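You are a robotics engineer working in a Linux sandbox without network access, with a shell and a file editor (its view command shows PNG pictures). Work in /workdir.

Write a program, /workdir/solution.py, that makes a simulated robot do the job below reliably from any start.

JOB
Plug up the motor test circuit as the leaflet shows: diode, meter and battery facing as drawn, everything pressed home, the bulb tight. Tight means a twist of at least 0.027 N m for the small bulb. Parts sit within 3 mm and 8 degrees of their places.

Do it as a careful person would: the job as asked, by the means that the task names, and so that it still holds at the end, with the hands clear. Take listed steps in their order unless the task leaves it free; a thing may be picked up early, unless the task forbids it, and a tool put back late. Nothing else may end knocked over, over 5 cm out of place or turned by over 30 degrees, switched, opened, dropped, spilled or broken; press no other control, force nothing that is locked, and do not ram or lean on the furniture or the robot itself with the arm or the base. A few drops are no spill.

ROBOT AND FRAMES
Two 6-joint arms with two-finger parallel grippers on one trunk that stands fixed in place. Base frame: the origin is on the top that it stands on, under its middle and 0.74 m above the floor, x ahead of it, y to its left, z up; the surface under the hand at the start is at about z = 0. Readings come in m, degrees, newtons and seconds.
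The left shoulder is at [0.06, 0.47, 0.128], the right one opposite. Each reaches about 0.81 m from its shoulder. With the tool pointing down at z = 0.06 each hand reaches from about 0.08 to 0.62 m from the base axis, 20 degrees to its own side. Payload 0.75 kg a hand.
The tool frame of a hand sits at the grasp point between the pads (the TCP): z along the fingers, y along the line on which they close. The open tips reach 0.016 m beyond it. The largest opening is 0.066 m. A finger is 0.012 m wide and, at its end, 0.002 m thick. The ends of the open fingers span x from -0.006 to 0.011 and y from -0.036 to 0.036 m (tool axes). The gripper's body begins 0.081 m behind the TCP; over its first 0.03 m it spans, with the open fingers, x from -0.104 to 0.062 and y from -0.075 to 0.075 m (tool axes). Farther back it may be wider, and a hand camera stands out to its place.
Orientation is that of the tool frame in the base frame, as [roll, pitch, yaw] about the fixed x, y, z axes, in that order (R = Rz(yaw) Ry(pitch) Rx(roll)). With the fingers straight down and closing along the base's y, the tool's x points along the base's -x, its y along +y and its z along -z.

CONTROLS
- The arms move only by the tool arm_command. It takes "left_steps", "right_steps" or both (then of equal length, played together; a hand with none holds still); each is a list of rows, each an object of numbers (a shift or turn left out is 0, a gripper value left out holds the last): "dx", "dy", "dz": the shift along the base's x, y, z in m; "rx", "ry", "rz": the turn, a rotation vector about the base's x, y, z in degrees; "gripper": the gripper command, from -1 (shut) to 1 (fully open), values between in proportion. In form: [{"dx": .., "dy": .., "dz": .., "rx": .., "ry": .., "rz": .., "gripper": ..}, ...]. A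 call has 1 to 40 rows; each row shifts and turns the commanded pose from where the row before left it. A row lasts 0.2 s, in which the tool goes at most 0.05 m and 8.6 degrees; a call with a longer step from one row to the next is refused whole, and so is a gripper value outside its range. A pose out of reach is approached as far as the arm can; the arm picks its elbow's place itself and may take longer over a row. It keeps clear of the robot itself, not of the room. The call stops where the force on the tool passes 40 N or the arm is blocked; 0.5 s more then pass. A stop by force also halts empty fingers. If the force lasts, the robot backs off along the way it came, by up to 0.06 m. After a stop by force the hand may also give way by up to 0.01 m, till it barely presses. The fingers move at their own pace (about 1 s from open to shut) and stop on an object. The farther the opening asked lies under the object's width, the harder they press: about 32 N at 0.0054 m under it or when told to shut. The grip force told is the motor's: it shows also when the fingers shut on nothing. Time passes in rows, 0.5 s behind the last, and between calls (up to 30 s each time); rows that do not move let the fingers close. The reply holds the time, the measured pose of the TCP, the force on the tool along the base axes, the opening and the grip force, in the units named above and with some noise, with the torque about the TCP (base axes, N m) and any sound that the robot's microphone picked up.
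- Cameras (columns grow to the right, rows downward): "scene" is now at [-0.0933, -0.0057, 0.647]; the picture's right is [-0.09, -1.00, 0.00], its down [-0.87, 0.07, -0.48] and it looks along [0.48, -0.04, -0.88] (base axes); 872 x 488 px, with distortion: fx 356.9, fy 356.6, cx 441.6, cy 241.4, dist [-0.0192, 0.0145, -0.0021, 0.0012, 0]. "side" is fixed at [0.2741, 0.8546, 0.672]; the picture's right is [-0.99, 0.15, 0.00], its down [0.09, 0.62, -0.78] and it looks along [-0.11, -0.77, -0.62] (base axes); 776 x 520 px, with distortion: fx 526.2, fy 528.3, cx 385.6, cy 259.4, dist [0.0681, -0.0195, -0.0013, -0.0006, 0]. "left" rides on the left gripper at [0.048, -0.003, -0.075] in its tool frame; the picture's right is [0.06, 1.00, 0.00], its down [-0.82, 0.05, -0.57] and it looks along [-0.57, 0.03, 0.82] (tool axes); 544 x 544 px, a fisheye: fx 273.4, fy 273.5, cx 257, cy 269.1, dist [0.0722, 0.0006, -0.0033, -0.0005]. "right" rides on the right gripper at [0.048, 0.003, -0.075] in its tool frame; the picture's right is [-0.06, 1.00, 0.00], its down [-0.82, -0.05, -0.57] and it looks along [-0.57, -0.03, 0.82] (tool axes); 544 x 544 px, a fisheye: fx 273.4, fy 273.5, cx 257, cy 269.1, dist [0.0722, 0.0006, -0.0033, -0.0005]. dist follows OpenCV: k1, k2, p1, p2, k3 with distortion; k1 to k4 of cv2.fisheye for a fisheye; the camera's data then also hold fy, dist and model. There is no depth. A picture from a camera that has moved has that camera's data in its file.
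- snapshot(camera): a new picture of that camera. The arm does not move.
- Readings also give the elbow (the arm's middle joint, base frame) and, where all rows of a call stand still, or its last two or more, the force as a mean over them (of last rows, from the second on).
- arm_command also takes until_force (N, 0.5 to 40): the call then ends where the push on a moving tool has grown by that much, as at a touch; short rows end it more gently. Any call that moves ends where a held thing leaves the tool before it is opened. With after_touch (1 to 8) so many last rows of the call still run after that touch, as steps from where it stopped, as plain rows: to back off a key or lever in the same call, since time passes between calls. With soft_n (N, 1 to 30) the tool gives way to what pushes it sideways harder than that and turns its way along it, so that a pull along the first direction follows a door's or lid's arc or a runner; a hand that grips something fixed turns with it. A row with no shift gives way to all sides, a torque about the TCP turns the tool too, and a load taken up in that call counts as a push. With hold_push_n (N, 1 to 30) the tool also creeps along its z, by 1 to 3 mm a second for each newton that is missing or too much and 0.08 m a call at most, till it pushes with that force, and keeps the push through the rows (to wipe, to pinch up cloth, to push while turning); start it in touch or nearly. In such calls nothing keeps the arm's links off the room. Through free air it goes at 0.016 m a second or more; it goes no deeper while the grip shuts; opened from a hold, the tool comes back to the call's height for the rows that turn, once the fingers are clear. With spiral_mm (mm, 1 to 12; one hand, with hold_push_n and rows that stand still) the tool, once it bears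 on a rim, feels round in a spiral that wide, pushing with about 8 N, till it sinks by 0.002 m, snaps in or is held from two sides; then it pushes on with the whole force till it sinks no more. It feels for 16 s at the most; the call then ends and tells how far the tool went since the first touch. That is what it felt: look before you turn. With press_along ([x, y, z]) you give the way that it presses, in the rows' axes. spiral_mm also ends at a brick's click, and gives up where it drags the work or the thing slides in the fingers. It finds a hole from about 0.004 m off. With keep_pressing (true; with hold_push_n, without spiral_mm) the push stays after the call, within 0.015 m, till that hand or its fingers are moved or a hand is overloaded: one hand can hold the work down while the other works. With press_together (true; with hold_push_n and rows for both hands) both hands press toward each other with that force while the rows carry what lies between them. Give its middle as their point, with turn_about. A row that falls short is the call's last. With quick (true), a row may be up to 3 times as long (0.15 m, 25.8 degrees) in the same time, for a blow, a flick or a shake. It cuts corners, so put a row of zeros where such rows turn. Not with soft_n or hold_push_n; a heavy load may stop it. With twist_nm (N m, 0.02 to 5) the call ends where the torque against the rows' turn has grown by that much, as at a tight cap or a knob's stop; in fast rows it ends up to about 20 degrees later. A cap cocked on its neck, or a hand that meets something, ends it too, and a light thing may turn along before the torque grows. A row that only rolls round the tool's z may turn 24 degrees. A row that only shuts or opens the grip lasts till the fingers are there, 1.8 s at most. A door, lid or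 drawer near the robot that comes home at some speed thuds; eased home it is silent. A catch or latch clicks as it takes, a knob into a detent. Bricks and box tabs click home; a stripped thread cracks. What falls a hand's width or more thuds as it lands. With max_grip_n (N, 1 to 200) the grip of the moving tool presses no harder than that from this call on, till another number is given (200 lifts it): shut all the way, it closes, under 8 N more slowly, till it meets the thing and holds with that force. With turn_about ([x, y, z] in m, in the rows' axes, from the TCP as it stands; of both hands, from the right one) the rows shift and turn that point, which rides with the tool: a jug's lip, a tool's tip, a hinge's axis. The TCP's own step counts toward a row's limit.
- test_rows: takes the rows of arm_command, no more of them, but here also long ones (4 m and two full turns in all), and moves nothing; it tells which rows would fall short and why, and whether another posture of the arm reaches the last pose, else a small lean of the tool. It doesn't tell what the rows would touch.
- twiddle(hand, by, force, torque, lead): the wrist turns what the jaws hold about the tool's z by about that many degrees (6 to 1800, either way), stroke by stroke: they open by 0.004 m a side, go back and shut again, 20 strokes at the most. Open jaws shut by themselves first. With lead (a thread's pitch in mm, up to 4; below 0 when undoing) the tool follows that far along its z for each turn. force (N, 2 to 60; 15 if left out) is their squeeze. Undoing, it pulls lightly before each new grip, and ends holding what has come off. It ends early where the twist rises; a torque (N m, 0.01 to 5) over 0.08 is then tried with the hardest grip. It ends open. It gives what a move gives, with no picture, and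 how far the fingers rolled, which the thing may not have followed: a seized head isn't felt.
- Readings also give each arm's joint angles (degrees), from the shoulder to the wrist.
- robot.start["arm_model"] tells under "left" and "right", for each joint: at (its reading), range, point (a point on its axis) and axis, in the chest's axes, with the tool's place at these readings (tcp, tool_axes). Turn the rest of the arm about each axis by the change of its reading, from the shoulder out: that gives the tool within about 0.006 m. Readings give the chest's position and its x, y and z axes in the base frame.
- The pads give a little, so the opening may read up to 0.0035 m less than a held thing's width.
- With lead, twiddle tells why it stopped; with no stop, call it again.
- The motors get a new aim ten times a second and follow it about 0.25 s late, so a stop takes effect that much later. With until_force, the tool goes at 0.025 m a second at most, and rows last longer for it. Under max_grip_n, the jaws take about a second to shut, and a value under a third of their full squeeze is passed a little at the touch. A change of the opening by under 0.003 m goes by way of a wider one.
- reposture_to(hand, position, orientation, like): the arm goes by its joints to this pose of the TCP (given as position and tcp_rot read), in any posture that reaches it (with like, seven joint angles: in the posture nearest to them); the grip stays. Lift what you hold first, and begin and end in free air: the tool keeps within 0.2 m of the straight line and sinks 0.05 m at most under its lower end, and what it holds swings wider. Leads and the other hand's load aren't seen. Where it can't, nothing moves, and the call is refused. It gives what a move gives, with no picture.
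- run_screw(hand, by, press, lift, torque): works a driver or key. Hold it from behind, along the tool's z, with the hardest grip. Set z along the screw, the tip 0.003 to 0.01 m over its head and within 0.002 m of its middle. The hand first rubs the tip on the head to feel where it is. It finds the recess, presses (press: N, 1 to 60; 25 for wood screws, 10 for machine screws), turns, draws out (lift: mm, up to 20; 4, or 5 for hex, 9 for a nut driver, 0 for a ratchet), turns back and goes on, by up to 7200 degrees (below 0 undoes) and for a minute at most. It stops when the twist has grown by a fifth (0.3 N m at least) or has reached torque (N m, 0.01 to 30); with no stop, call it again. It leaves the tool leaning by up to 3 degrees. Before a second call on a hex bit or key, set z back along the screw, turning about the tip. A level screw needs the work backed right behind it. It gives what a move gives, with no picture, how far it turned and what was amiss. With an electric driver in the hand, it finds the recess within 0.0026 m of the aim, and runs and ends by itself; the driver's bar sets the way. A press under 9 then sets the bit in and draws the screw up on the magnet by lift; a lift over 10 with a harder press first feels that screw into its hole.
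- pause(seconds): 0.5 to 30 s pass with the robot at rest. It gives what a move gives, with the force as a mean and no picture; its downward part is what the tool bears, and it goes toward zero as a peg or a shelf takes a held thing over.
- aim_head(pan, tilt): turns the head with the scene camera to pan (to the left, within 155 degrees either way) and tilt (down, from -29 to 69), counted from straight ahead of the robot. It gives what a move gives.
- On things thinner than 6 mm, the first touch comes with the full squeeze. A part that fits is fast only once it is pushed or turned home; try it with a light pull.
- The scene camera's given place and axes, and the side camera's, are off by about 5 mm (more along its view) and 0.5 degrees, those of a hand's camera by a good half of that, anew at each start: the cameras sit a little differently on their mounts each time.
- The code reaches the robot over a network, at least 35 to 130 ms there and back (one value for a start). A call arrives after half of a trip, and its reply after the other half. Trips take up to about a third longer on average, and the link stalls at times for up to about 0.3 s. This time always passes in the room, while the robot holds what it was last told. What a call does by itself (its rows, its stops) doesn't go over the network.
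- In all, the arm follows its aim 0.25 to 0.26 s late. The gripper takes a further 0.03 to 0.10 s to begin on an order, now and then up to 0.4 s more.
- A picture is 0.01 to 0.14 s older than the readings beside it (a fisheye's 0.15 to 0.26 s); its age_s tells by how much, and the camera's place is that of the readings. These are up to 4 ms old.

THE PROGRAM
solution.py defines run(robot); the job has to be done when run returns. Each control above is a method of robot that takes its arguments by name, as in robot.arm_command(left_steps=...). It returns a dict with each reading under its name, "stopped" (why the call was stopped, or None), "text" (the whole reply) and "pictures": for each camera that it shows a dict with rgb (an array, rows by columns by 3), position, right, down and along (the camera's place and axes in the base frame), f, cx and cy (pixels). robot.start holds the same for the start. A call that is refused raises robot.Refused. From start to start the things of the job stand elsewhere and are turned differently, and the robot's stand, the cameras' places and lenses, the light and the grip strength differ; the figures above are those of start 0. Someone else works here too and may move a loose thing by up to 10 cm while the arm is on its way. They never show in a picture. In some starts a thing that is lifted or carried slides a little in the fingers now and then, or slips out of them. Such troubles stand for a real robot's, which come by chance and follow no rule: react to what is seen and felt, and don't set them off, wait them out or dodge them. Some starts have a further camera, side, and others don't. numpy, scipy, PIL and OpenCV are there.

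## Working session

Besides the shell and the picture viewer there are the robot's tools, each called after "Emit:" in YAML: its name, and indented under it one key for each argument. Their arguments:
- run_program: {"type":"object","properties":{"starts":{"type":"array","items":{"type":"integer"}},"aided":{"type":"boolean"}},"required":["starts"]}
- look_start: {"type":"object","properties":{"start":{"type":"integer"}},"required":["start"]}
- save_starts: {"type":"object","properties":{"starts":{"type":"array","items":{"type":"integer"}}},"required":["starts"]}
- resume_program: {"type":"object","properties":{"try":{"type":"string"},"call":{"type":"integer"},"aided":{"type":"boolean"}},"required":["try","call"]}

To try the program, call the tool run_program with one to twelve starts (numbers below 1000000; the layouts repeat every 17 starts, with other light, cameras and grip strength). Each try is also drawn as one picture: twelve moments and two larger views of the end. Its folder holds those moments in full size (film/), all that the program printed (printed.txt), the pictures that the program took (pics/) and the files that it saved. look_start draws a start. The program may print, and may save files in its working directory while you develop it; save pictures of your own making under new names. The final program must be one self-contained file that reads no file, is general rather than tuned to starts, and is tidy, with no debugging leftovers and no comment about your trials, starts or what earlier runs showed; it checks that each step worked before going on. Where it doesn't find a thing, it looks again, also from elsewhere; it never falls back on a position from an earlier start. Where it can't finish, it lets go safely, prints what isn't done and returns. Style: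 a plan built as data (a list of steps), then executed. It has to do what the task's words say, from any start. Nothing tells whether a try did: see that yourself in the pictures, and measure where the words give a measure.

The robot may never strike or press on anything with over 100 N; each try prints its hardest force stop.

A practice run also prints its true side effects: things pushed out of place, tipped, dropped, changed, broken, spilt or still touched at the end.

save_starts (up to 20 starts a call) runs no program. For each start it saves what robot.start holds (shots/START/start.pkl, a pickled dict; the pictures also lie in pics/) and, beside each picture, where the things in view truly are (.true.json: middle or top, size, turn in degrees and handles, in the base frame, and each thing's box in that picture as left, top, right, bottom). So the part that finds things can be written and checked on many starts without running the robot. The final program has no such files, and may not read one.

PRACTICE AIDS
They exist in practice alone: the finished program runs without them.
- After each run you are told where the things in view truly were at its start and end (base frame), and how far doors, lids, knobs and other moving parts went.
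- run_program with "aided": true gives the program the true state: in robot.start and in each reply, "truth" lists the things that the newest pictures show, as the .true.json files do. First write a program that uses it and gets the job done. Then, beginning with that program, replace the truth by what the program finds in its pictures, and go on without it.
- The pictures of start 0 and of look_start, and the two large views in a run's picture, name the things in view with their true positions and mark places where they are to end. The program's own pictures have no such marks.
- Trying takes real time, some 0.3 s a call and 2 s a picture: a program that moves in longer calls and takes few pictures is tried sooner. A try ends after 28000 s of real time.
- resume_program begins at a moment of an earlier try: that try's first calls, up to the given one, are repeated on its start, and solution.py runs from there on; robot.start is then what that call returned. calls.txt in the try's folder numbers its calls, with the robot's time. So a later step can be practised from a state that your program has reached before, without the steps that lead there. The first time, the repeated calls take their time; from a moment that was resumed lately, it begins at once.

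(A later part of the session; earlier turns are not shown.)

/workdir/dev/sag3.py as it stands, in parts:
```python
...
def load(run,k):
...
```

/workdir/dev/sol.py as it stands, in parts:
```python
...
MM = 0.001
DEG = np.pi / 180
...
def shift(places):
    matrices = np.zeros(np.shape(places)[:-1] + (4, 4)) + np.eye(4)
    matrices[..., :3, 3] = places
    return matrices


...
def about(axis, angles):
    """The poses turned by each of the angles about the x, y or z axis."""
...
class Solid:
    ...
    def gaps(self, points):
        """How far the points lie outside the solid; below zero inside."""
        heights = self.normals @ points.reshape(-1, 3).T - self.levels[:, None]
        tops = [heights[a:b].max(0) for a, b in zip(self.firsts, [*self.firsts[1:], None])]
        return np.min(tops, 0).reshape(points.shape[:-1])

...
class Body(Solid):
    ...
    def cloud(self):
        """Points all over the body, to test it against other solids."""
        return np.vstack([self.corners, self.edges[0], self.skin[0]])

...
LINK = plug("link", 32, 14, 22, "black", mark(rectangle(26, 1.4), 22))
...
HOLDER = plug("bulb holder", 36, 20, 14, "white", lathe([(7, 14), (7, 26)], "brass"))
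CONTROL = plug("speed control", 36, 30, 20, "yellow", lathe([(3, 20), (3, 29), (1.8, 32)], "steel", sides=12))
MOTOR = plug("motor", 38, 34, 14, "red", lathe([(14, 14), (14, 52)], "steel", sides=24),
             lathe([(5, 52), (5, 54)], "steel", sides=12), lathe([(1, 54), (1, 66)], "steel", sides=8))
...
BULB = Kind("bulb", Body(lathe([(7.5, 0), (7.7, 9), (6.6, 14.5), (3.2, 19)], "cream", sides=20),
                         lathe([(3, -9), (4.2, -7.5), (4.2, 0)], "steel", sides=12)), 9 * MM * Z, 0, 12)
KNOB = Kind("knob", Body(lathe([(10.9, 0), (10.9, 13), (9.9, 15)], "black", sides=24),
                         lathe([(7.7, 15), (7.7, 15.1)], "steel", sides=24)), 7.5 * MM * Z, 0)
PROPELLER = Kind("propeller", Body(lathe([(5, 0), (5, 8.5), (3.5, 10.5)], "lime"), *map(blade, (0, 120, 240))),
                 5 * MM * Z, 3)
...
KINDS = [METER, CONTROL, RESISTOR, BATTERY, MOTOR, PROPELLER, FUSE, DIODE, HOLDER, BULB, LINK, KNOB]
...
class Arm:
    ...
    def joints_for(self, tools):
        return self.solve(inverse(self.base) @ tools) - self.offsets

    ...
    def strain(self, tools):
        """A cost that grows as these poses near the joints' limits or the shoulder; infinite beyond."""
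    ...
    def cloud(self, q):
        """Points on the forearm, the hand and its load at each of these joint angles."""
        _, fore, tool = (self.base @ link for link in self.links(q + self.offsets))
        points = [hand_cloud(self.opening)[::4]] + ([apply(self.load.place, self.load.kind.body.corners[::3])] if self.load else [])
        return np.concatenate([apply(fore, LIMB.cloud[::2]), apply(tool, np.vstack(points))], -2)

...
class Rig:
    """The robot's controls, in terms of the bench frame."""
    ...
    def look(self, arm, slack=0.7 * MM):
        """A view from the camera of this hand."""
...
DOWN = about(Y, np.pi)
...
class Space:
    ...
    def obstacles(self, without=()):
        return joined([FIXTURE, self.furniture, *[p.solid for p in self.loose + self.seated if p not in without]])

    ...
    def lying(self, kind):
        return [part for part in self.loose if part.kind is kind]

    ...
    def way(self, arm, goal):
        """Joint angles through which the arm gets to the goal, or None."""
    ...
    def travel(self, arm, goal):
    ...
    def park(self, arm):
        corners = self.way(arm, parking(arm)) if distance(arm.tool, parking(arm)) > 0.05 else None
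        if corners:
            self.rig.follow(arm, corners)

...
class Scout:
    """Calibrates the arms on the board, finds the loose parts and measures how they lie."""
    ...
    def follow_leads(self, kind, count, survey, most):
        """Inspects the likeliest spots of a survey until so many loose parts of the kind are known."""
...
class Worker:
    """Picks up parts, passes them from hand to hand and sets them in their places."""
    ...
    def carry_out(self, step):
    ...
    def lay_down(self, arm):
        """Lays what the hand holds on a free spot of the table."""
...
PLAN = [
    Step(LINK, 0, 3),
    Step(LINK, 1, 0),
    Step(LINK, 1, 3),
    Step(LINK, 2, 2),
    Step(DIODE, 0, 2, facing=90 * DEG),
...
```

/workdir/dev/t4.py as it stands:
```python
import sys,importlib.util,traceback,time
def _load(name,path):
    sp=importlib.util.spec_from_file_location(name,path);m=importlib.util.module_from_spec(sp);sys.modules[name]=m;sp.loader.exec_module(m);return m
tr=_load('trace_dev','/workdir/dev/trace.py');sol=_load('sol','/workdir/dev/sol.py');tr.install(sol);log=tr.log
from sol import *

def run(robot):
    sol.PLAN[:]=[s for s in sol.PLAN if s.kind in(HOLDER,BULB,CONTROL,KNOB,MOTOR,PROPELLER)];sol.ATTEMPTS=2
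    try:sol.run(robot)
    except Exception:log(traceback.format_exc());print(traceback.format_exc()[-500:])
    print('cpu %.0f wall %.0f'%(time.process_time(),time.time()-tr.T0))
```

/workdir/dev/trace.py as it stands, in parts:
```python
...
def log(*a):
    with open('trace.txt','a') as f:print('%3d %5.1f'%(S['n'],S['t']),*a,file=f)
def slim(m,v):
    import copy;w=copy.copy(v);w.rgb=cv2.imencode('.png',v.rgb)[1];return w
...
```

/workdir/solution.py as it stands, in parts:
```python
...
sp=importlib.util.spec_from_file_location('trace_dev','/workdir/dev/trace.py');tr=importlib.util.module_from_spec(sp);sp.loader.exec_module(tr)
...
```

View /workdir/v/a.png

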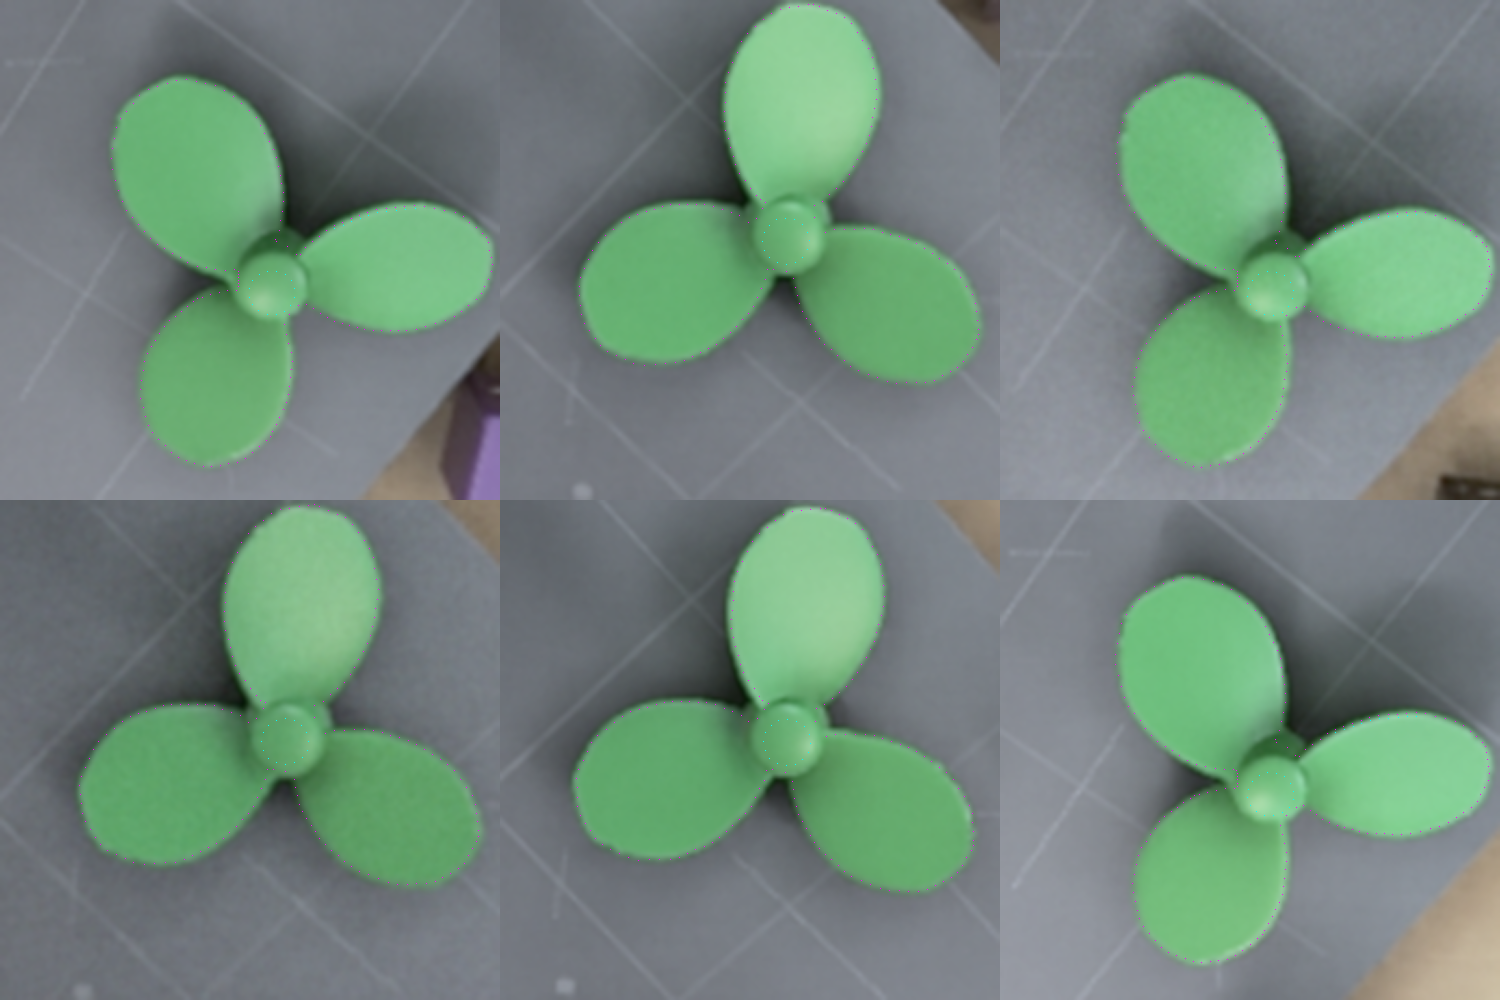

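```bash
cd /workdir/dev; cat head.txt > t4.py; cat >> t4.py <<'E'
import pickle
def run(robot):
    sol.PLAN[:]=[s for s in sol.PLAN if s.kind in(HOLDER,BULB,CONTROL,KNOB,MOTOR,PROPELLER)];sol.ATTEMPTS=2
    try:
        rig=Rig(robot);sc=Scout(rig);w=Worker(rig,sc);sp=sc.space
        for kind in KINDS:sc.follow_leads(kind,4 if kind is LINK else 1,sc.survey,2)
        p=sp.lying(PROPELLER)[0]
        if p.place[2,2]<0:p.place=p.place@shift(3.75*MM*Z)@about(X,np.pi)@shift(-3.75*MM*Z)
        arm=rig.arms[1];V=[]
        for yaw in range(0,360,30):
            for lean in(62,50):
                T=shift(p.core)@about(Z,yaw*DEG)@about(Y,-lean*DEG)@DOWN@about(Z,np.pi)@shift([-.03,0,-.055])
                T=[T,shift(p.core)@about(Z,yaw*DEG)@about(Y,-lean*DEG)@DOWN@shift([0,0,-.055])][0]
                if np.isfinite(arm.strain(T)) and sp.obstacles().gaps(arm.cloud(arm.joints_for(T))).min()>.012 and sp.way(arm,T) and len(V)<5:
                    sp.travel(arm,T);V.append(tr.slim(sol,rig.look(arm)));break
        pickle.dump((p.place,V),open('prop.pkl','wb'))
        for step in sol.PLAN:
            try:w.carry_out(step)
            except Setback as e:
                print('FAILED',e)
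                if w.holder:w.lay_down(w.holder)
        for arm in rig.arms:sp.park(arm)
    except Exception:log(traceback.format_exc());print(traceback.format_exc()[-500:])
    print('cpu %.0f wall %.0f'%(time.process_time(),time.time()-tr.T0))
E
cp t4.py ../solution.py
```

```text
(no output)
```

Emit:
run_program:
  starts: [1,2]
  aided: true

```text
start 1: the program ran to its end; ended at 986 s after 613 calls; force stops 0; side effects: none; picture: runs/013_start1/film.png
truly, at the start (base frame, m): link plug middle [0.14, 0.347, 0.007], turned 3.0 degrees; current meter middle [0.332, 0.339, 0.019], turned 132.0 degrees; bulb holder middle [0.224, 0.361, 0.01], turned 49.0 degrees; link plug middle [0.234, 0.144, 0.019], turned 59.0 degrees; fuse plug middle [0.208, 0.195, 0.022], turned -72.0 degrees; battery plug middle [0.407, 0.341, 0.022], turned -96.0 degrees; diode plug middle [0.39, -0.467, 0.018], turned 18.0 degrees; link plug middle [0.23, -0.448, 0.018], turned -14.0 degrees; resistor plug middle [0.213, -0.223, 0.022], turned -177.0 degrees; motor plug middle [0.275, -0.345, 0.028], turned -18.0 degrees; link plug middle [0.128, -0.183, 0.019], turned 51.0 degrees; speed control middle [0.458, -0.418, 0.02], turned -106.0 degrees; small bulb middle [0.401, 0.237, 0.026], turned 48.0 degrees; control knob middle [0.148, 0.163, 0.02], turned 121.0 degrees; test propeller middle [0.174, -0.32, 0.027], turned -90.0 degrees; motor test board middle [0.29, -0.05, 0.024], turned -90.0 degrees
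truly, at the end (base frame, m): link plug middle [0.14, 0.347, 0.007], turned 3.0 degrees; current meter middle [0.332, 0.339, 0.019], turned 132.0 degrees; bulb holder middle [0.29, -0.014, 0.042], turned -90.0 degrees; link plug middle [0.234, 0.144, 0.019], turned 59.0 degrees; fuse plug middle [0.208, 0.195, 0.022], turned -72.0 degrees; battery plug middle [0.406, 0.341, 0.021], turned -96.0 degrees; diode plug middle [0.39, -0.467, 0.018], turned 18.0 degrees; link plug middle [0.23, -0.448, 0.018], turned -14.0 degrees; resistor plug middle [0.213, -0.223, 0.022], turned -177.0 degrees; motor plug middle [0.345, -0.013, 0.062], turned -90.0 degrees; link plug middle [0.128, -0.183, 0.019], turned 51.0 degrees; speed control middle [0.234, -0.157, 0.045], turned 90.0 degrees; small bulb middle [0.29, -0.015, 0.071], turned 49.0 degrees; control knob middle [0.234, -0.157, 0.065], turned -176.0 degrees; test propeller middle [0.348, -0.008, 0.099], turned -99.0 degrees; blue club t-shirt middle [0.57, -0.461, 0.037], its own corners (two of the hem, then the upper outer ends) [[0.582, -0.53, 0.002], [0.552, -0.485, 0.002], [0.56, -0.352, 0.001], [0.634, -0.476, 0.005]], the middle of its top edge [0.577, -0.424, 0.055], 17% lying open
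bulb: it does not sit in its place
bulb: it is not where it was
FAILED the bulb could not be set in its place
knob: it does not sit in its place
knob: no knob is to be found
FAILED the knob could not be set in its place
cpu 120 wall 1463

start 2: the program ran to its end; ended at 349 s after 199 calls; force stops 0; side effects: circuit lamp is still touched; picture: runs/013_start2/film.png
truly, at the start (base frame, m): link plug middle [0.267, 0.306, 0.019], turned -9.0 degrees; current meter middle [0.392, 0.331, 0.019], turned -141.0 degrees; bulb holder middle [0.327, 0.112, 0.032], turned 2.0 degrees; link plug middle [0.172, 0.372, 0.007], turned 29.0 degrees; fuse plug middle [0.307, 0.369, 0.018], turned 149.0 degrees; battery plug middle [0.077, 0.189, 0.015], turned -142.0 degrees; diode plug middle [0.282, -0.447, 0.018], turned 88.0 degrees; link plug middle [0.094, -0.299, 0.007], turned -152.0 degrees; resistor plug middle [0.224, -0.238, 0.022], turned 63.0 degrees; motor plug middle [0.075, -0.241, 0.016], turned -16.0 degrees; link plug middle [0.442, -0.282, 0.014], turned -177.0 degrees; speed control middle [0.275, -0.345, 0.027], turned 108.0 degrees; small bulb middle [0.426, 0.141, 0.026], turned 132.0 degrees; control knob middle [0.415, 0.048, 0.02], turned -38.0 degrees; test propeller middle [0.174, -0.32, 0.027], turned -90.0 degrees; motor test board middle [0.29, -0.05, 0.024], turned -90.0 degrees
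truly, at the end (base frame, m): link plug middle [0.267, 0.306, 0.019], turned -9.0 degrees; current meter middle [0.392, 0.331, 0.019], turned -141.0 degrees; bulb holder middle [0.236, -0.022, 0.1], turned -73.0 degrees; link plug middle [0.172, 0.372, 0.007], turned 29.0 degrees; fuse plug middle [0.307, 0.369, 0.018], turned 149.0 degrees; battery plug middle [0.077, 0.189, 0.015], turned -142.0 degrees; diode plug middle [0.282, -0.447, 0.018], turned 88.0 degrees; link plug middle [0.094, -0.299, 0.007], turned -152.0 degrees; resistor plug middle [0.224, -0.238, 0.022], turned 63.0 degrees; motor plug middle [0.075, -0.241, 0.016], turned -16.0 degrees; link plug middle [0.442, -0.282, 0.014], turned -177.0 degrees; speed control middle [0.275, -0.345, 0.027], turned 108.0 degrees; small bulb middle [0.426, 0.141, 0.026], turned 132.0 degrees; control knob middle [0.415, 0.048, 0.02], turned -38.0 degrees; test propeller middle [0.174, -0.32, 0.027], turned -90.0 degrees; motor test board middle [0.29, -0.05, 0.024], turned -90.0 degrees
bulb holder: the right arm was stopped: out of reach
bulb holder: no free way for the right arm
FAILED the bulb holder could not be set in its place
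 exception, another exception occurred:

Traceback (most recent call last):
  File "solution.py", line 26, in run
    if w.holder:w.lay_down(w.holder)
                ~~~~~~~~~~^^^^^^^^^^
  File "/workdir/dev/sol.py", line 1843, in lay_down
    self.space.travel(arm, self.space.free_spot(arm))
    ~~~~~~~~~~~~~~~~~^^^^^^^^^^^^^^^^^^^^^^^^^^^^^^^^
  File "/workdir/dev/sol.py", line 1349, in travel
    raise Setback(f"no free way for the {arm.hand} arm")
sol.Setback: no free way for the right arm

cpu 65 wall 474
```

```bash
cd /workdir/runs; grep -E "leads|search" 013_start1/trace.txt | head -34 | cut -c1-150; echo; awk '/===== bulb 1/{p=1} /===== speed/{p=0} p' 013_start1/trace.txt | cut -c1-330 | head -60
```

```text
 52  79.2  leads meter 3 (58,390):226 (-100,236):-176 (-130,-300):-236 cpu 1.4
 57  88.0  search #1 meter at [ 43.  387.7  25. ] tilt 0 score 636 share 0.98 cpu 1.4
 57  88.0  leads speed control 1 (172,-366):247 cpu 0.6
 62  97.6  search #2 speed control at [ 167.6 -366.    17.1] tilt 145 score 339 share 0.88 cpu 1.0
 62  97.6  leads resistor 1 (-78,-166):400 cpu 0.5
 67 106.6  search #3 resistor at [ -78.1 -166.8   21.6] tilt 90 score 326 share 0.73 cpu 1.0
 67 106.6  leads battery 1 (124,392):441 cpu 0.9
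 72 114.7  search #4 battery at [119.5 391.   27.4] tilt 10 score 442 share 0.80 cpu 1.8
 72 114.7  leads motor 1 (-8,-278):383 cpu 1.0
 77 124.0  search #5 motor at [ -10.2 -276.1   28.8] tilt 95 score 474 share 0.85 cpu 1.7
 77 124.0  leads propeller 2 (-118,-276):368 (-88,246):23 cpu 0.9
 82 132.2  search #6 propeller at [-117.1 -275.    25. ] tilt 179 score 494 share 0.92 cpu 1.0
 82 132.2  leads fuse 2 (-88,242):367 (176,444):-102 cpu 0.9
 87 141.0  search #7 fuse at [-89.  242.6  20.3] tilt 92 score 379 share 0.82 cpu 1.1
 87 141.0  leads diode 2 (96,-422):346 (184,-432):-66 cpu 0.8
 92 149.8  search #8 diode at [  99.6 -417.    24.6] tilt 1 score 415 share 0.94 cpu 1.1
 92 149.8  leads bulb holder 11 (-66,412):249 (-142,214):27 (114,288):-11 (66,-114):-18 (-176,-132):-33 (-186,-580):-70 cpu 3.9
 97 160.5  search #9 bulb holder at [-67.7 412.8   9.7] tilt 90 score 365 share 0.90 cpu 1.0
 97 160.5  leads bulb 12 (112,288):175 (-144,-66):47 (-142,66):35 (58,410):8 (118,-436):-2 (18,406):-35 cpu 1.4
102 168.9  search #10 bulb at [110.7 287.2  30.1] tilt 0 score 142 share 1.00 cpu 0.4
102 168.9  leads link 20 (-154,-138):352 (-142,382):275 (-50,190):275 (-56,-400):186 (-6,-326):91 (-130,214):79 cpu 7.1
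107 183.1  search #11 link at [-155.9 -138.7   19.1] tilt 90 score 298 share 0.82 cpu 1.2
107 183.1  search #12 knob at [-150.4 -133.6   22.8] tilt 90 score 74 share 0.54 cpu 0.5
112 193.5  search #13 link at [-148.9  389.4    7.1] tilt 90 score 295 share 0.88 cpu 1.1
112 193.5  search #14 knob at [-142.8  389.4   10.9] tilt 90 score 78 share 0.71 cpu 0.4
117 201.0  search #15 link at [-48.4 190.7  19. ] tilt 90 score 104 share 0.60 cpu 0.9
117 201.0  search #16 knob at [-44.9 195.5  22.9] tilt 90 score 2 share 0.41 cpu 0.4
122 211.8  search #17 link at [ -60.  -397.3   25. ] tilt 0 score 259 share 0.93 cpu 0.9
122 211.8  search #18 knob at [ -56.8 -397.    10.9] tilt 90 score 19 share 0.47 cpu 0.4
122 211.8  leads knob 20 (-130,212):206 (-106,232):76 (90,-256):48 (-14,-328):40 (140,410):29 (90,-346):26 cpu 2.1
127 220.1  search #19 link at [-133.8  217.5   23.1] tilt 180 score -30 share 0.32 cpu 1.2
127 220.1  search #20 knob at [-140.   213.7   19.5] tilt 0 score 208 share 0.95 cpu 0.5
187 339.8  search #35 bulb at [ 4.2 32.1 46. ] tilt 180 score 19 share 0.41 cpu 0.4
187 339.8  leads bulb 14 (-132,60):77 (-134,16):15 (124,-168):6 (-158,146):6 (96,202):5 (140,-184):5 cpu 0.6

161 281.3 ===== bulb 1 1 cpu 51 wall 411
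161 281.3  route bulb 156 792 cost 1.3 l/w15/l0/c1.3+0.0/g6.5 l/w15/l0/c1.3+0.0/g6.5
162 285.3   follow left 2 q [ 34.  16.  97.  -0.  67. -19.] err [ 1.6  0.7 -1.4] [0.2 0.3 0.1]
163 286.2   grip left 28.2 -> 27.8 0.1 moved [-0.3  0.1 -1.6] [0.1 0.1 0.5]
164 286.2  refit #30 bulb moved [-0.2 -0.6  0.2] [ 0.1  0.  -0.1] score 145 share 1.00 len 53
164 286.2  refit #31 bulb moved [-0.2 -0.4  0.6] [-0.1 -0.  -0. ] score 133 share 1.00 len 54
165 288.0   glide left 29 err [-1.2 -1.2 -0.4] [ 0.2  0.2 -0.3] dq [0.26, 0.14, -0.13, -0.05, 0.27, -0.02]
166 289.2   glide left 8 err [-0.1  0.1  0.7] [-0.2  0.1  0.4] dq [-0.09, -0.12, 0.05, 0.21, 0.01, 0.2]
167 290.0   glide left 5 err [ 0.3  1.  -0.4] [-0.2 -0.2 -0.2] dq [-0.15, -0.14, 0.31, 0.04, -0.4, -0.37]
168 290.7   glide left 1 err [ 0.1 -0.4 -0.2] [ 0.2 -0.2 -0.2] dq [0.17, 0.07, -0.05, -0.3, -0.02, 0.12]
169 292.6   grip left 0.0 -> 14.2 9.8 moved [ 0.4 -0.6  0.2] [0.2 0.2 0.5]
170 294.6   glide left 45 err [-0.2 -0.7 -1.8] [0.2 0.1 0. ] dq [0.13, 0.29, -0.06, -0.07, -0.05, 0.16]
171 294.6   registered 3 [ 0.4  0.2 -0.4]
171 294.6  inhand #32 bulb moved(tool) [-0.9  0.2 -1.6] [ 0.3 -0.7  0. ] score 81 share 0.97 len 31
172 298.9   follow right 1 q [ -9. -26. 105.   3.  97.  -9.] err [ 3.2 -0.6  0.5] [-0.2  0.1 -0.1]
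173 301.7   follow left 2 q [64. 40. 52.  0. 89. 65.] err [1.5 0.2 3.9] [-0.2 -0.4  0. ]
174 301.7   registered 7 [-0.   1.3  0.5]
174 301.7  inhand #33 bulb moved(tool) [-0.4  0.1  0.8] [-0.2  0.5 -0. ] score 73 share 0.99 len 31
175 303.3   glide left 12 err [-0.5  0.7 -0.6] [ 0.6 -0.  -0.2] dq [0.11, 0.3, -0.41, -0.26, 0.65, -0.09]
176 304.4   glide left 7 err [ 0.1 -0.6 -0.5] [-0.2  0.2  0.4] dq [-0.08, 0.06, -0.02, 0.27, -0.16, 0.28]
177 305.2   glide left 4 err [-0.1 -0.4 -0.5] [-0.1  0.1  0.2] dq [-0.02, 0.05, 0.01, 0.13, -0.12, 0.15]
178 313.6    ! arm_command ['the left tool went since the first touch: [0.0013, -0.001, -0.005]', 'stopped in row 1 (left hand): it sank and bears again, or is held from two sides; the commanded pose is now the measured one']
178 313.6   bear left 5 {'spiral_mm': 3} - went [ 2.1 -1.1 -8.3] [-0.2 -0.5 -0.3] open 14.2 part z 63.7
179 329.0    ! twiddle ['fingers rolled: 50.0', 'strokes: 2', 'stopped: the twist at the wrist rose to the torque asked for']
180 330.4   grip left 28.2 -> 27.9 0.0 moved [-0.1  0.1 -0.2] [0. 0. 0.]
181 332.1   glide left 55 err [ 0.6 -1.7  7.5] [-0.8 -0.4  0. ] dq [0.04, -0.31, -0.87, -0.04, 0.26, 0.05]
182 332.1   registered 11 [ 0.5  0.1 -0.9]
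182 332.1  refit #34 bulb moved [-0.1 -1.   4.3] [ 0.9 -0.3  0.1] score 95 share 1.00 len 50
182 332.1 SETBACK it does not sit in its place
183 334.4   grip left 66.0 -> 66.0 0.1 moved [ 0.7 -1.  -0.2] [ 0. -0.  0.]
184 336.8   follow left 1 q [ 70.  25.  76. -12.  66.  44.] err [ 1.3 -1.2  0.8] [0.2 0.  0.1]
186 339.8   follow left 1 q [51. 40. 55. 25. 89. 81.] err [-0.5 -0.2  2.2] [-0.1 -0.6  0.2]
187 339.8  search #35 bulb at [ 4.2 32.1 46. ] tilt 180 score 19 share 0.41 cpu 0.4
187 339.8  leads bulb 14 (-132,60):77 (-134,16):15 (124,-168):6 (-158,146):6 (96,202):5 (140,-184):5 cpu 0.6
188 341.8   grip left 66.0 -> 66.0 0.1 moved [-0.  -0.3  0. ] [-0.  -0.1  0. ]
189 343.9   follow left 1 q [64. 34. 68. 23. 89. 62.] err [ 1.4 -0.3 -3.3] [0.3 0.2 0.4]
191 347.7   follow left 4 q [ 82.  12. 100.  -8.  52.  25.] err [-0.7 -0.3  2.2] [ 0.1 -0.3 -0.4]
192 347.7  search #36 bulb at [-145.8   46.7   19.5] tilt 90 score 38 share 0.55 cpu 0.4
193 349.0   grip left 66.0 -> 66.0 0.0 moved [ 1.  -0.6 -0.9] [ 0.   0.1 -0.1]
194 351.8   follow left 1 q [60. 31. 59.  0. 90. 61.] err [-0.2 -0.  -2.3] [-0.3  0.1  0.3]
196 353.8   follow left 1 q [41. 11. 87. -0. 82. 41.] err [ 0.9 -0.8 -0.9] [0.3 0.1 0. ]
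198 355.6   follow left 1 q [ 21.  -4. 106.   0.  78.  21.] err [-0.5  0.3  0.4] [-0.   0.1 -0.1]
200 357.7   follow left 1 q [ 47. -26. 126.  -0.  79.  47.] err [ 0.1  0.2 -0.7] [ 0.2 -0.3  0. ]
202 359.7   follow left 1 q [69.  2. 99.  0. 79. 69.] err [-1.1  0.8 -0.6] [ 0.   0.2 -0.3]
204 362.6   follow left 1 q [72. 14. 83. 14. 87. 12.] err [ 0.4 -0.   1.5] [-0.1 -0.1  0.4]
206 366.2   follow left 1 q [ -8. -26. 106.   0. 101.  -8.] err [ 1.2 -0.2 -1.8] [-0.3  0.4 -0.2]
207 367.4   grip right 66.0 -> 65.8 0.0 moved [-0.3  0.2 -0.2] [ 0.3  0.1 -0. ]
208 370.4   follow right 1 q [53. 11. 89.  4. 77. 53.] err [ 1.3 -0.9 -2.2] [-0.3  0.5  0.1]
210 372.4   follow right 1 q [ 28.  -3. 104.   4.  75.  28.] err [-0.2  2.4  0.6] [ 0.2 -0.1  0.3]
212 374.4   follow right 1 q [  2. -11. 113.   4.  74.   2.] err [ 0.6 -0.8  0.2] [-0.   0.1 -0.3]
214 376.5   follow right 1 q [ 21. -41. 135.   4.  82.  21.] err [ 0.8 -1.5  0.2] [-0.1 -0.3 -0.1]
216 378.5   follow right 1 q [ 63. -17. 119.   4.  74.  62.] err [ 0.1 -1.  -1.3] [0.1 0.1 0. ]
218 381.4   follow right 1 q [ 68.  -4. 107.  18.  79.   6.] err [-1.   1.7  0.1] [-0.3  0.2 -0. ]
220 384.6   follow right 1 q [ -9. -27. 105.   3.  97. -10.] err [-0.1  0.2  1.4] [-0.  -0.2  0.5]
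222 385.7  leads bulb 15 (-142,-68):59 (-146,66):49 (118,-436):2 (100,-442):2 (56,412):-5 (-12,-146):-26 cpu 1.6
223 388.6   grip right 66.0 -> 65.8 0.0 moved [-0.2 -0.   0.1] [-0.  -0.2  0.7]
224 392.0   follow right 1 q [ 59.  13. 101.  26.  75.  52.] err [ 0.1 -1.7 -0.3] [ 0.1  0.1 -0.5]
226 395.6   follow right 3 q [ 82.  -8. 124.  -6.  44.  27.] err [0.2 1.6 0.7] [-0.3 -0.3 -0.1]
227 395.6  search #37 bulb at [-146.7  -50.2   20. ] tilt 74 score 39 share 0.59 cpu 0.4
228 397.0   grip right 66.0 -> 65.8 0.0 moved [-0.1 -0.  -0. ] [ 0.7 -0.7 -0.7]
```

```bash
cd /workdir/runs; awk '/===== bulb holder/{p=1} p' 013_start2/trace.txt | cut -c1-400 | head -40; tail -3 013_start2/calls.txt | cut -c1-200
```

```text
137 249.1 ===== bulb holder 1 1 cpu 51 wall 342
138 252.2   grip left 66.0 -> 66.0 0.0 moved [0.3 2.7 0.1] [-0.1 -0.1 -0.5]
139 255.8   follow left 1 q [61. 32. 57. -4. 92. 61.] err [1.1 2.7 0.2] [-0.2 -0.5  0. ]
141 258.0   follow left 1 q [43. 12. 86. -4. 83. 42.] err [-0.1 -2.1  0.7] [ 0.2 -0.  -0.1]
143 259.9   follow left 1 q [ 23.  -3. 105.  -4.  79.  22.] err [ 0.3 -0.4 -0.2] [-0.  -0.1  0. ]
145 262.1   follow left 1 q [ 48. -24. 126.  -4.  80.  47.] err [ 1.1  2.5 -1. ] [ 0.   0.1 -0. ]
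147 264.2   follow left 1 q [70.  3. 98. -3. 80. 70.] err [-4.2 -0.8 -0.2] [0.1 0.4 0.3]
149 267.2   follow left 1 q [73. 16. 82. 11. 88. 11.] err [1.6 0.1 0.8] [-0.3 -0.1 -0.2]
151 271.0   follow left 1 q [ -7. -27. 106.  -3. 102.  -8.] err [-0.6 -2.6 -0.3] [-0.1  0.  -0.6]
152 271.8   grip right 66.0 -> 66.0 0.0 moved [-0.3  0.3 -0.1] [0. 0. 0.]
153 276.2   follow right 2 q [54. 14. 85. -1. 82. 52.] err [ 0.1 -0.9 -1.3] [-0.5 -0.2  0.2]
155 278.4   follow right 1 q [ 29.   1. 100.   0.  80.  27.] err [ 0.1  1.8 -0.3] [0.2 0.  0.3]
157 280.3   follow right 1 q [  3.  -7. 109.   0.  79.   2.] err [ 1.3 -0.2 -0.4] [ 0.3  0.2 -0. ]
159 282.5   follow right 1 q [ 22. -37. 133.  -0.  85.  21.] err [-0.9  0.8  0.5] [-0.2  0.1 -0.3]
161 284.6   follow right 1 q [ 61. -15. 117.   0.  79.  60.] err [-1.  -0.9 -0. ] [-0.1  0.3 -0. ]
163 287.6   follow right 1 q [ 67.  -2. 106.  14.  84.   3.] err [-0.9 -0.4 -1.9] [ 0.1  0.1 -0.1]
165 290.8   follow right 1 q [ -8. -27. 105.  -0. 103. -10.] err [-1.  -0.1  2.8] [ 0.  -0.1  0.6]
167 291.9  leads bulb holder 20 (34,152):190 (-148,68):75 (-144,-70):74 (-68,138):-30 (82,128):-48 (128,156):-59 cpu 8.0
168 301.2   grip left 66.0 -> 66.0 0.1 moved [-0.4 -0.1  0. ] [ 0.1 -0.2  2. ]
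169 304.4   follow left 1 q [ 48.  11. 100.  10.  58.  42.] err [-1.5  3.6  2.4] [0.2 0.1 0.3]
171 307.0   follow left 1 q [ 56.  41.  53.  -5. 104.  85.] err [ 0.8 -2.4 -0.4] [-0.5 -0.3 -0.1]
172 307.0  search #23 bulb holder at [ 35.7 162.   30.8] tilt 180 score 238 share 0.84 cpu 1.6
172 307.0  route bulb holder 88 717 cost 3.8 l/w36/l14/c0.3+0.3/g6.5 r/w20/l102/c0.5+0.0/g5.0 r/w20/l0/c0.5+0.0/g6.5
173 314.3   follow left 2 q [ 59.  33.  71. -11.  90. -28.] err [-0.7  0.3  0.2] [ 0.1 -0.5  0.3]
174 315.3   grip left 49.0 -> 49.0 0.1 moved [-0.   0.4 -3.2] [ 0. -0.  0.]
175 315.3  refit #24 bulb holder moved [2.2 0.1 0.4] [ 0.4  0.4 -0.1] score 205 share 0.99 len 133
175 315.3  refit #25 bulb holder moved [ 2.1  0.1 -0. ] [ 0.4 -0.3  0.1] score 204 share 0.88 len 153
176 317.4   glide left 30 err [-1.2 -0.5 -0.1] [0.  0.  0.2] dq [0.12, 0.01, 0.01, 0.09, 0.06, 0.28]
177 318.7   glide left 8 err [ 0.  -0.3 -0.4] [ 0.2 -0.2 -0.1] dq [0.13, 0.14, -0.13, -0.26, 0.1, 0.12]
178 319.5   glide left 4 err [-0.2 -0.  -0.9] [-0.1  0.1 -0.2] dq [-0.03, 0.02, 0.15, 0.11, -0.21, -0.27]
179 321.0   grip left 0.0 -> 34.8 33.1 moved [0.3 0.4 0.5] [-0.1 -0.   0.1]
180 323.1   glide left 45 err [-0.4  0.2 -0.4] [ 0.1  0.1 -0.3] dq [0.05, 0.04, 0.04, -0.04, 0.06, -0.27]
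181 323.1   registered 14 [-1.5  0.  -0.5]
181 323.1  inhand #26 bulb holder moved(tool) [ 0.8 -0.2 -0.9] [ 0.9 -0.6  0.4] score 179 share 0.85 len 103
182 327.2   follow left 2 q [ 55.  13.  91.  65.  40. -35.] err [-1.3 -1.7  3.1] [-0.2 -0.2 -0.1]
183 327.2  inhand #27 bulb holder moved(tool) [ 0.5 -0.1 -0.8] [-0.4 -1.  -0.2] score 171 share 0.92 len 92
184 331.7   follow right 1 q [ 31.   8. 129. 116.  84. -10.] err [ 0.6  0.5 -1.6] [-0.1  0.2 -0.2]
185 332.9   grip right 30.0 -> 30.0 0.1 moved [-0.   0.2  0.1] [-0.2  0.1 -0.8]
186 332.9  refit #28 bulb holder moved [-0.5 -0.1  0.5] [ 0.5 -0.   0.3] score 168 share 0.84 len 112
187 335.0   glide right 30 err [-0.5  0.1 -1.3] [-0.   0.5 -0.2] dq [0.17, 0.03, 0.36, 0.48, -0.06, -0.04]
197 344.3 s snapshot
198 348.9 s arm_command
199 349.2 s snapshot
```

View /workdir/runs/013_start1/film.png

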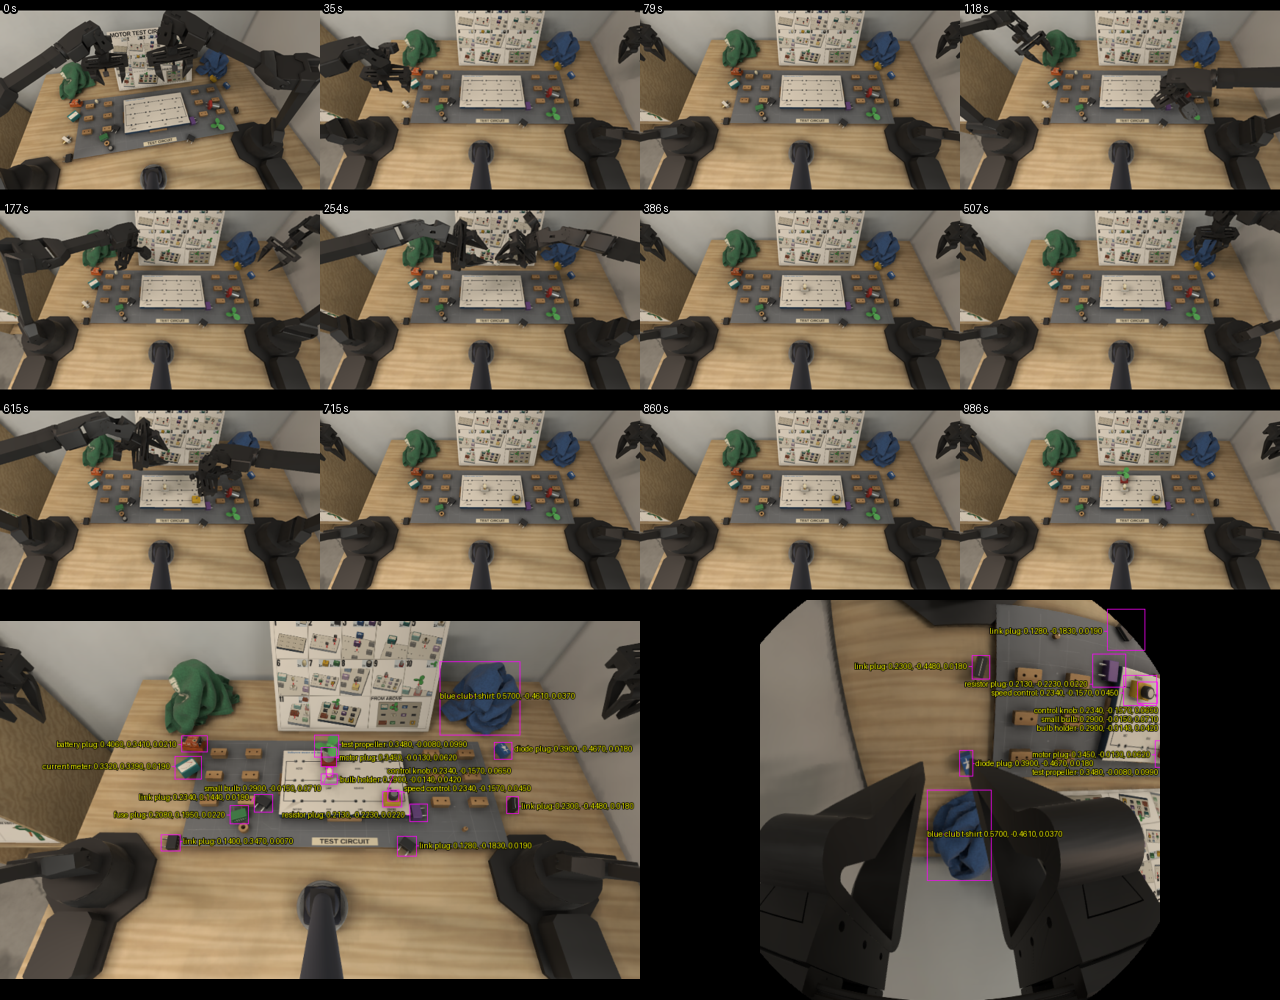

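```bash
cd /workdir/runs; awk '/===== knob/{p=1} p' 013_start1/trace.txt | grep -vE "follow|leads|grip (left|right) 66|glide|search" | cut -c1-260 | head -70;  awk '/===== bulb holder/{p=1} p' 013_start2/trace.txt | cut -c1-400 | tail -14; python3 - <<'E'
import pickle
f=open('/workdir/runs/013_start1/calls.pkl','rb')
while True:
    try:c,k,r=pickle.load(f)
    except EOFError:break
    for t in r.get('truth') or []:
        if c=='twiddle' and 'bulb' in t['name']:print(t)
    if c=='twiddle':print({a:b for a,b in r.items() if a!='truth'})
    if r.get('truth'):last=r['truth']
for t in last:
    if any(w in t['name'] for w in('bulb','knob','prop','motor','speed')):print(t)
E
```

```text
380 614.7 ===== knob 2 3 cpu 72 wall 895
380 614.7  route knob 306 10404 cost 1.8 r/w22/l30/c0.8+0.5/g6.5 r/w22/l30/c0.8+0.5/g6.5
384 631.9   grip right 34.6 -> 35.0 0.0 moved [-0.1 -0.  -0. ] [-0.2 -0.3 -1.4]
385 631.9  refit #60 knob moved [-2.4 -1.7 -1.1] [ 0.6  0.5 -0.4] score 211 share 0.93 len 116
385 631.9  refit #61 knob moved [-2.2 -1.8 -0.9] [-0.4  0.1 -0.4] score 175 share 0.93 len 117
390 637.8   grip right 0.0 -> 20.5 32.9 moved [-0.  -0.   0.1] [-0.3 -0.   0.3]
392 639.7   registered 3 [ 0.3  1.3 -0. ]
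392 639.7  inhand #62 knob moved(tool) [ 1.  -0.2  0.7] [ 0.1 -1.1 -0.1] score 192 share 1.00 len 94
395 650.1   registered 11 [-0.3  1.5  1.8]
395 650.1  inhand #63 knob moved(tool) [ 0.1  0.  -0.1] [-0.2  0.7 -0.1] score 108 share 0.95 len 94
399 656.1    ! arm_command ['the right tool went since the first touch: [0.0003, 0.0002, -0.001]', 'heard: snap', 'stopped in row 1 (right hand): it sank and bears again, or is held from two sides; the commanded pose is now the measured one']
399 656.1   bear right 22 {'spiral_mm': 3} snap went [  0.    0.7 -12.6] [ 0.9  0.3 -0.1] open 20.7 part z 56.3
400 657.1   grip right 34.6 -> 34.7 0.1 moved [0.1 0.  0. ] [ 0.1 -0.3 -0.2]
402 658.9   registered 15 [0.  1.5 0.3]
402 658.9  refit #64 knob moved [-0.7  1.  -3.3] [2.6 3.1 0.1] score 81 share 0.89 len 116
402 658.9 SETBACK it does not sit in its place
558 895.2 SETBACK no knob is to be found
558 895.2 SETBACK the knob could not be set in its place
558 895.2 ===== motor 0 1 cpu 112 wall 1339
558 895.2  route motor 157 1420 cost 3.1 r/w38/l5/c0.2+0.0/g6.5 l/w34/l47/c0.5+0.0/g5.0 l/w34/l0/c0.5+0.1/g6.5
560 903.9   grip right 51.0 -> 50.7 0.1 moved [ 0.  -0.  -0.1] [-0.4  0.2 -1.1]
561 903.9  refit #93 motor moved [ 0.6 -2.4 -1. ] [-0.2 -0.6 -0. ] score 501 share 0.96 len 265
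561 903.9  refit #94 motor moved [ 0.5 -2.  -1.2] [-0.2 -0.4  0. ] score 458 share 0.89 len 271
565 909.1   grip right 0.0 -> 37.2 32.8 moved [ 0.   0.1 -0. ] [-0.2  0.  -0.4]
567 911.2   registered 4 [ 0.5  1.1 -0.3]
567 911.2  inhand #95 motor moved(tool) [ 0.7  0.1 -1.2] [ 1.5  0.6 -0.8] score 371 share 0.95 len 208
569 917.8  inhand #96 motor moved(tool) [-0.1 -0.4  0.3] [-0.4 -0.3 -0.7] score 395 share 0.92 len 209
571 923.0   grip left 44.0 -> 43.8 0.1 moved [0.3 0.1 0.5] [0.  0.2 0.3]
572 923.0  refit #97 motor moved [-0.3  0.3  1.6] [0.5 0.1 0.9] score 287 share 0.92 len 180
574 924.9  refit #98 motor moved [-0.1  0.   1.7] [ 0.8 -0.2  0.4] score 297 share 0.93 len 185
580 931.1   grip left 0.0 -> 33.1 33.0 moved [ 0.1  0.1 -0.3] [0.1 0.1 0.1]
581 932.1   grip right 48.0 -> 48.2 0.1 moved [ 0.   0.1 -0.2] [ 0.2 -0.   0.1]
583 933.9  inhand #99 motor moved(tool) [-0.1  0.3  0.3] [0.1 2.1 0.1] score 360 share 0.88 len 192
585 938.9   registered 7 [-1.8 -0.4 -0. ]
585 938.9  inhand #100 motor moved(tool) [ 0.2  0.  -0.7] [-0.4 -0.9 -0.2] score 315 share 0.83 len 190
590 949.2    ! arm_command ['the left tool went since the first touch: [-0.0036, 0.0027, -0.0141]', 'heard: snap', 'stopped in row 1 (left hand): it sank and bears again, or is held from two sides; the commanded pose is now the measured one']
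590 949.2   bear left 22 {'spiral_mm': 3} snap went [ -2.3   0.9 -17. ] [-1.9 -0.7  0.3] open 33.1 part z 35.4
591 950.6   grip left 47.0 -> 47.1 0.2 moved [ 0.2 -0.1 -0. ] [0. 0. 0.]
593 952.3   registered 8 [-1.4 -1.2 -1.8]
593 952.3  refit #101 motor moved [-0.1  0.5 -1. ] [-0.2 -0.5 -0.3] score 303 share 0.91 len 177
593 952.3 ===== propeller 0 1 cpu 118 wall 1411
593 952.3  route propeller 2 66 cost 1.7 r/w10/l0/c0.0+1.5/g6.5 r/w10/l0/c0.0+0.2/g6.5
595 956.8   grip right 23.0 -> 23.1 0.0 moved [-0.   0.1  0.6] [-0.2 -0.2 -0.5]
596 956.8  refit #102 propeller moved [-0.1  0.1  0.3] [ 0.1  0.3 -0. ] score 478 share 0.94 len 203
596 956.8  refit #103 propeller moved [-0.   0.1  0.1] [ 0.1  0.1 -0. ] score 502 share 0.93 len 222
600 962.2   grip right 0.0 -> 11.1 32.7 moved [-0.1  0.   0.5] [ 0.7 -1.7  0.7]
602 964.2   registered 3 [-1.   0.2 -0.8]
602 964.2  inhand #104 propeller moved(tool) [-0.  -0.3 -1.6] [-10.7   1.4   6. ] score 186 share 0.94 len 111
602 964.2  route propeller 1 73 cost 0.4 r/w10/l0/c0.0+0.0/g5.0 r/w10/l10/c0.0+0.4/g6.5
605 972.2   registered 5 [-0.2 -2.   0.2]
605 972.2  inhand #105 propeller moved(tool) [-0.1 -0.1 -0.3] [-1.3 -0.6  0.1] score 195 share 0.95 len 113
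609 978.8    ! arm_command ['the right tool went since the first touch: [-0.0001, -0.0004, -0.0007]', 'heard: snap', 'stopped in row 1 (right hand): it sank and bears again, or is held from two sides; the commanded pose is now the measured one']
609 978.8   bear right 15 {'spiral_mm': 3} snap went [-0.2 -1.4 -7.8] [ 2.2 -1.2  0.3] open 10.7 part z 96.8
610 979.7   grip right 23.0 -> 22.6 0.0 moved [-0.  -0.   0.1] [ 1.2 -0.8  1.2]
612 981.5   registered 7 [ 0.5 -1.1 -0.8]
612 981.5  refit #106 propeller moved [-0.3  0.9  0.7] [-0.8 -0.2 -0.7] score 477 share 0.90 len 220

During handling of the above exception, another exception occurred:

Traceback (most recent call last):
  File "solution.py", line 26, in run
    if w.holder:w.lay_down(w.holder)
                ~~~~~~~~~~^^^^^^^^^^
  File "/workdir/dev/sol.py", line 1843, in lay_down
    self.space.travel(arm, self.space.free_spot(arm))
    ~~~~~~~~~~~~~~~~~^^^^^^^^^^^^^^^^^^^^^^^^^^^^^^^^
  File "/workdir/dev/sol.py", line 1349, in travel
    raise Setback(f"no free way for the {arm.hand} arm")
sol.Setback: no free way for the right arm

{'name': 'bulb holder', 'centre': [0.29, -0.015, 0.042], 'size': [0.036, 0.02, 0.04], 'yaw': -90.0, 'tilt': 1, 'foot_top_z': [0.022, 0.063]}
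{'name': 'small bulb', 'centre': [0.29, -0.016, 0.071], 'size': [0.015, 0.015, 0.028], 'yaw': 48.0, 'tilt': 1, 'foot_top_z': [0.057, 0.086]}
{'stopped': 'the twist at the wrist rose to the torque asked for', 'time': 329.0, 'left_position': [0.2906, -0.0155, 0.0794], 'left_tcp_rot': [-180.0, 0.1, 105.5], 'left_force': [3.0, -7.4, 1.8], 'left_mean force': [3.3, -7.6, 2.4], 'left_wrist_torque': [0.25, 0.03, -0.07], 'left_opening': 0.0241, 'left_grasp_force': 0.1, 'left_joint angles': [64.6, 40.3, 0.0, 57.1, 0.0, 82.5, -9.9], 'left_elbow': [0.163, 0.2538, 0.3179], 'right_position': [0.2866, -0.4959, 0.2819], 'right_tcp_rot': [177.3, 4.1, -179.8], 'right_force': [-1.3, 0.6, -0.8], 'right_mean force': [-0.62, 0.61, -0.46], 'right_wrist_torque': [-0.04, -0.07, -0.02], 'right_opening': 0.0328, 'right_grasp_force': 0.1, 'right_joint angles': [-9.4, -26.2, 0.0, 105.2, 3.4, 97.5, -9.2], 'right_elbow': [-0.018, -0.4569, 0.4241], 'chest position': [-0.0, -0.0001, 0.128], 'chest axes': [[1.0, 0.0, 0.0], [0.0, 1.0, 0.0], [0.0, 0.0, 1.0]], 'head pan, tilt': [0.0, 62.0], 'fingers rolled': 50.0, 'strokes': 2}
{'name': 'bulb holder', 'centre': [0.29, -0.014, 0.042], 'size': [0.036, 0.02, 0.04], 'yaw': -90.0, 'tilt': 1, 'foot_top_z': [0.022, 0.063]}
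{'name': 'motor plug', 'centre': [0.345, -0.013, 0.062], 'size': [0.038, 0.034, 0.08], 'yaw': -90.0, 'tilt': 0, 'foot_top_z': [0.022, 0.102]}
{'name': 'speed control', 'centre': [0.234, -0.157, 0.045], 'size': [0.036, 0.03, 0.046], 'yaw': 90.0, 'tilt': 0, 'foot_top_z': [0.022, 0.068]}
{'name': 'small bulb', 'centre': [0.29, -0.015, 0.071], 'size': [0.015, 0.015, 0.028], 'yaw': 49.0, 'tilt': 1, 'foot_top_z': [0.057, 0.086]}
{'name': 'control knob', 'centre': [0.234, -0.157, 0.065], 'size': [0.022, 0.022, 0.015], 'yaw': -176.0, 'tilt': 0, 'foot_top_z': [0.057, 0.072]}
{'name': 'test propeller', 'centre': [0.348, -0.008, 0.099], 'size': [0.058, 0.062, 0.01], 'yaw': -99.0, 'tilt': 0, 'foot_top_z': [0.094, 0.105]}
```

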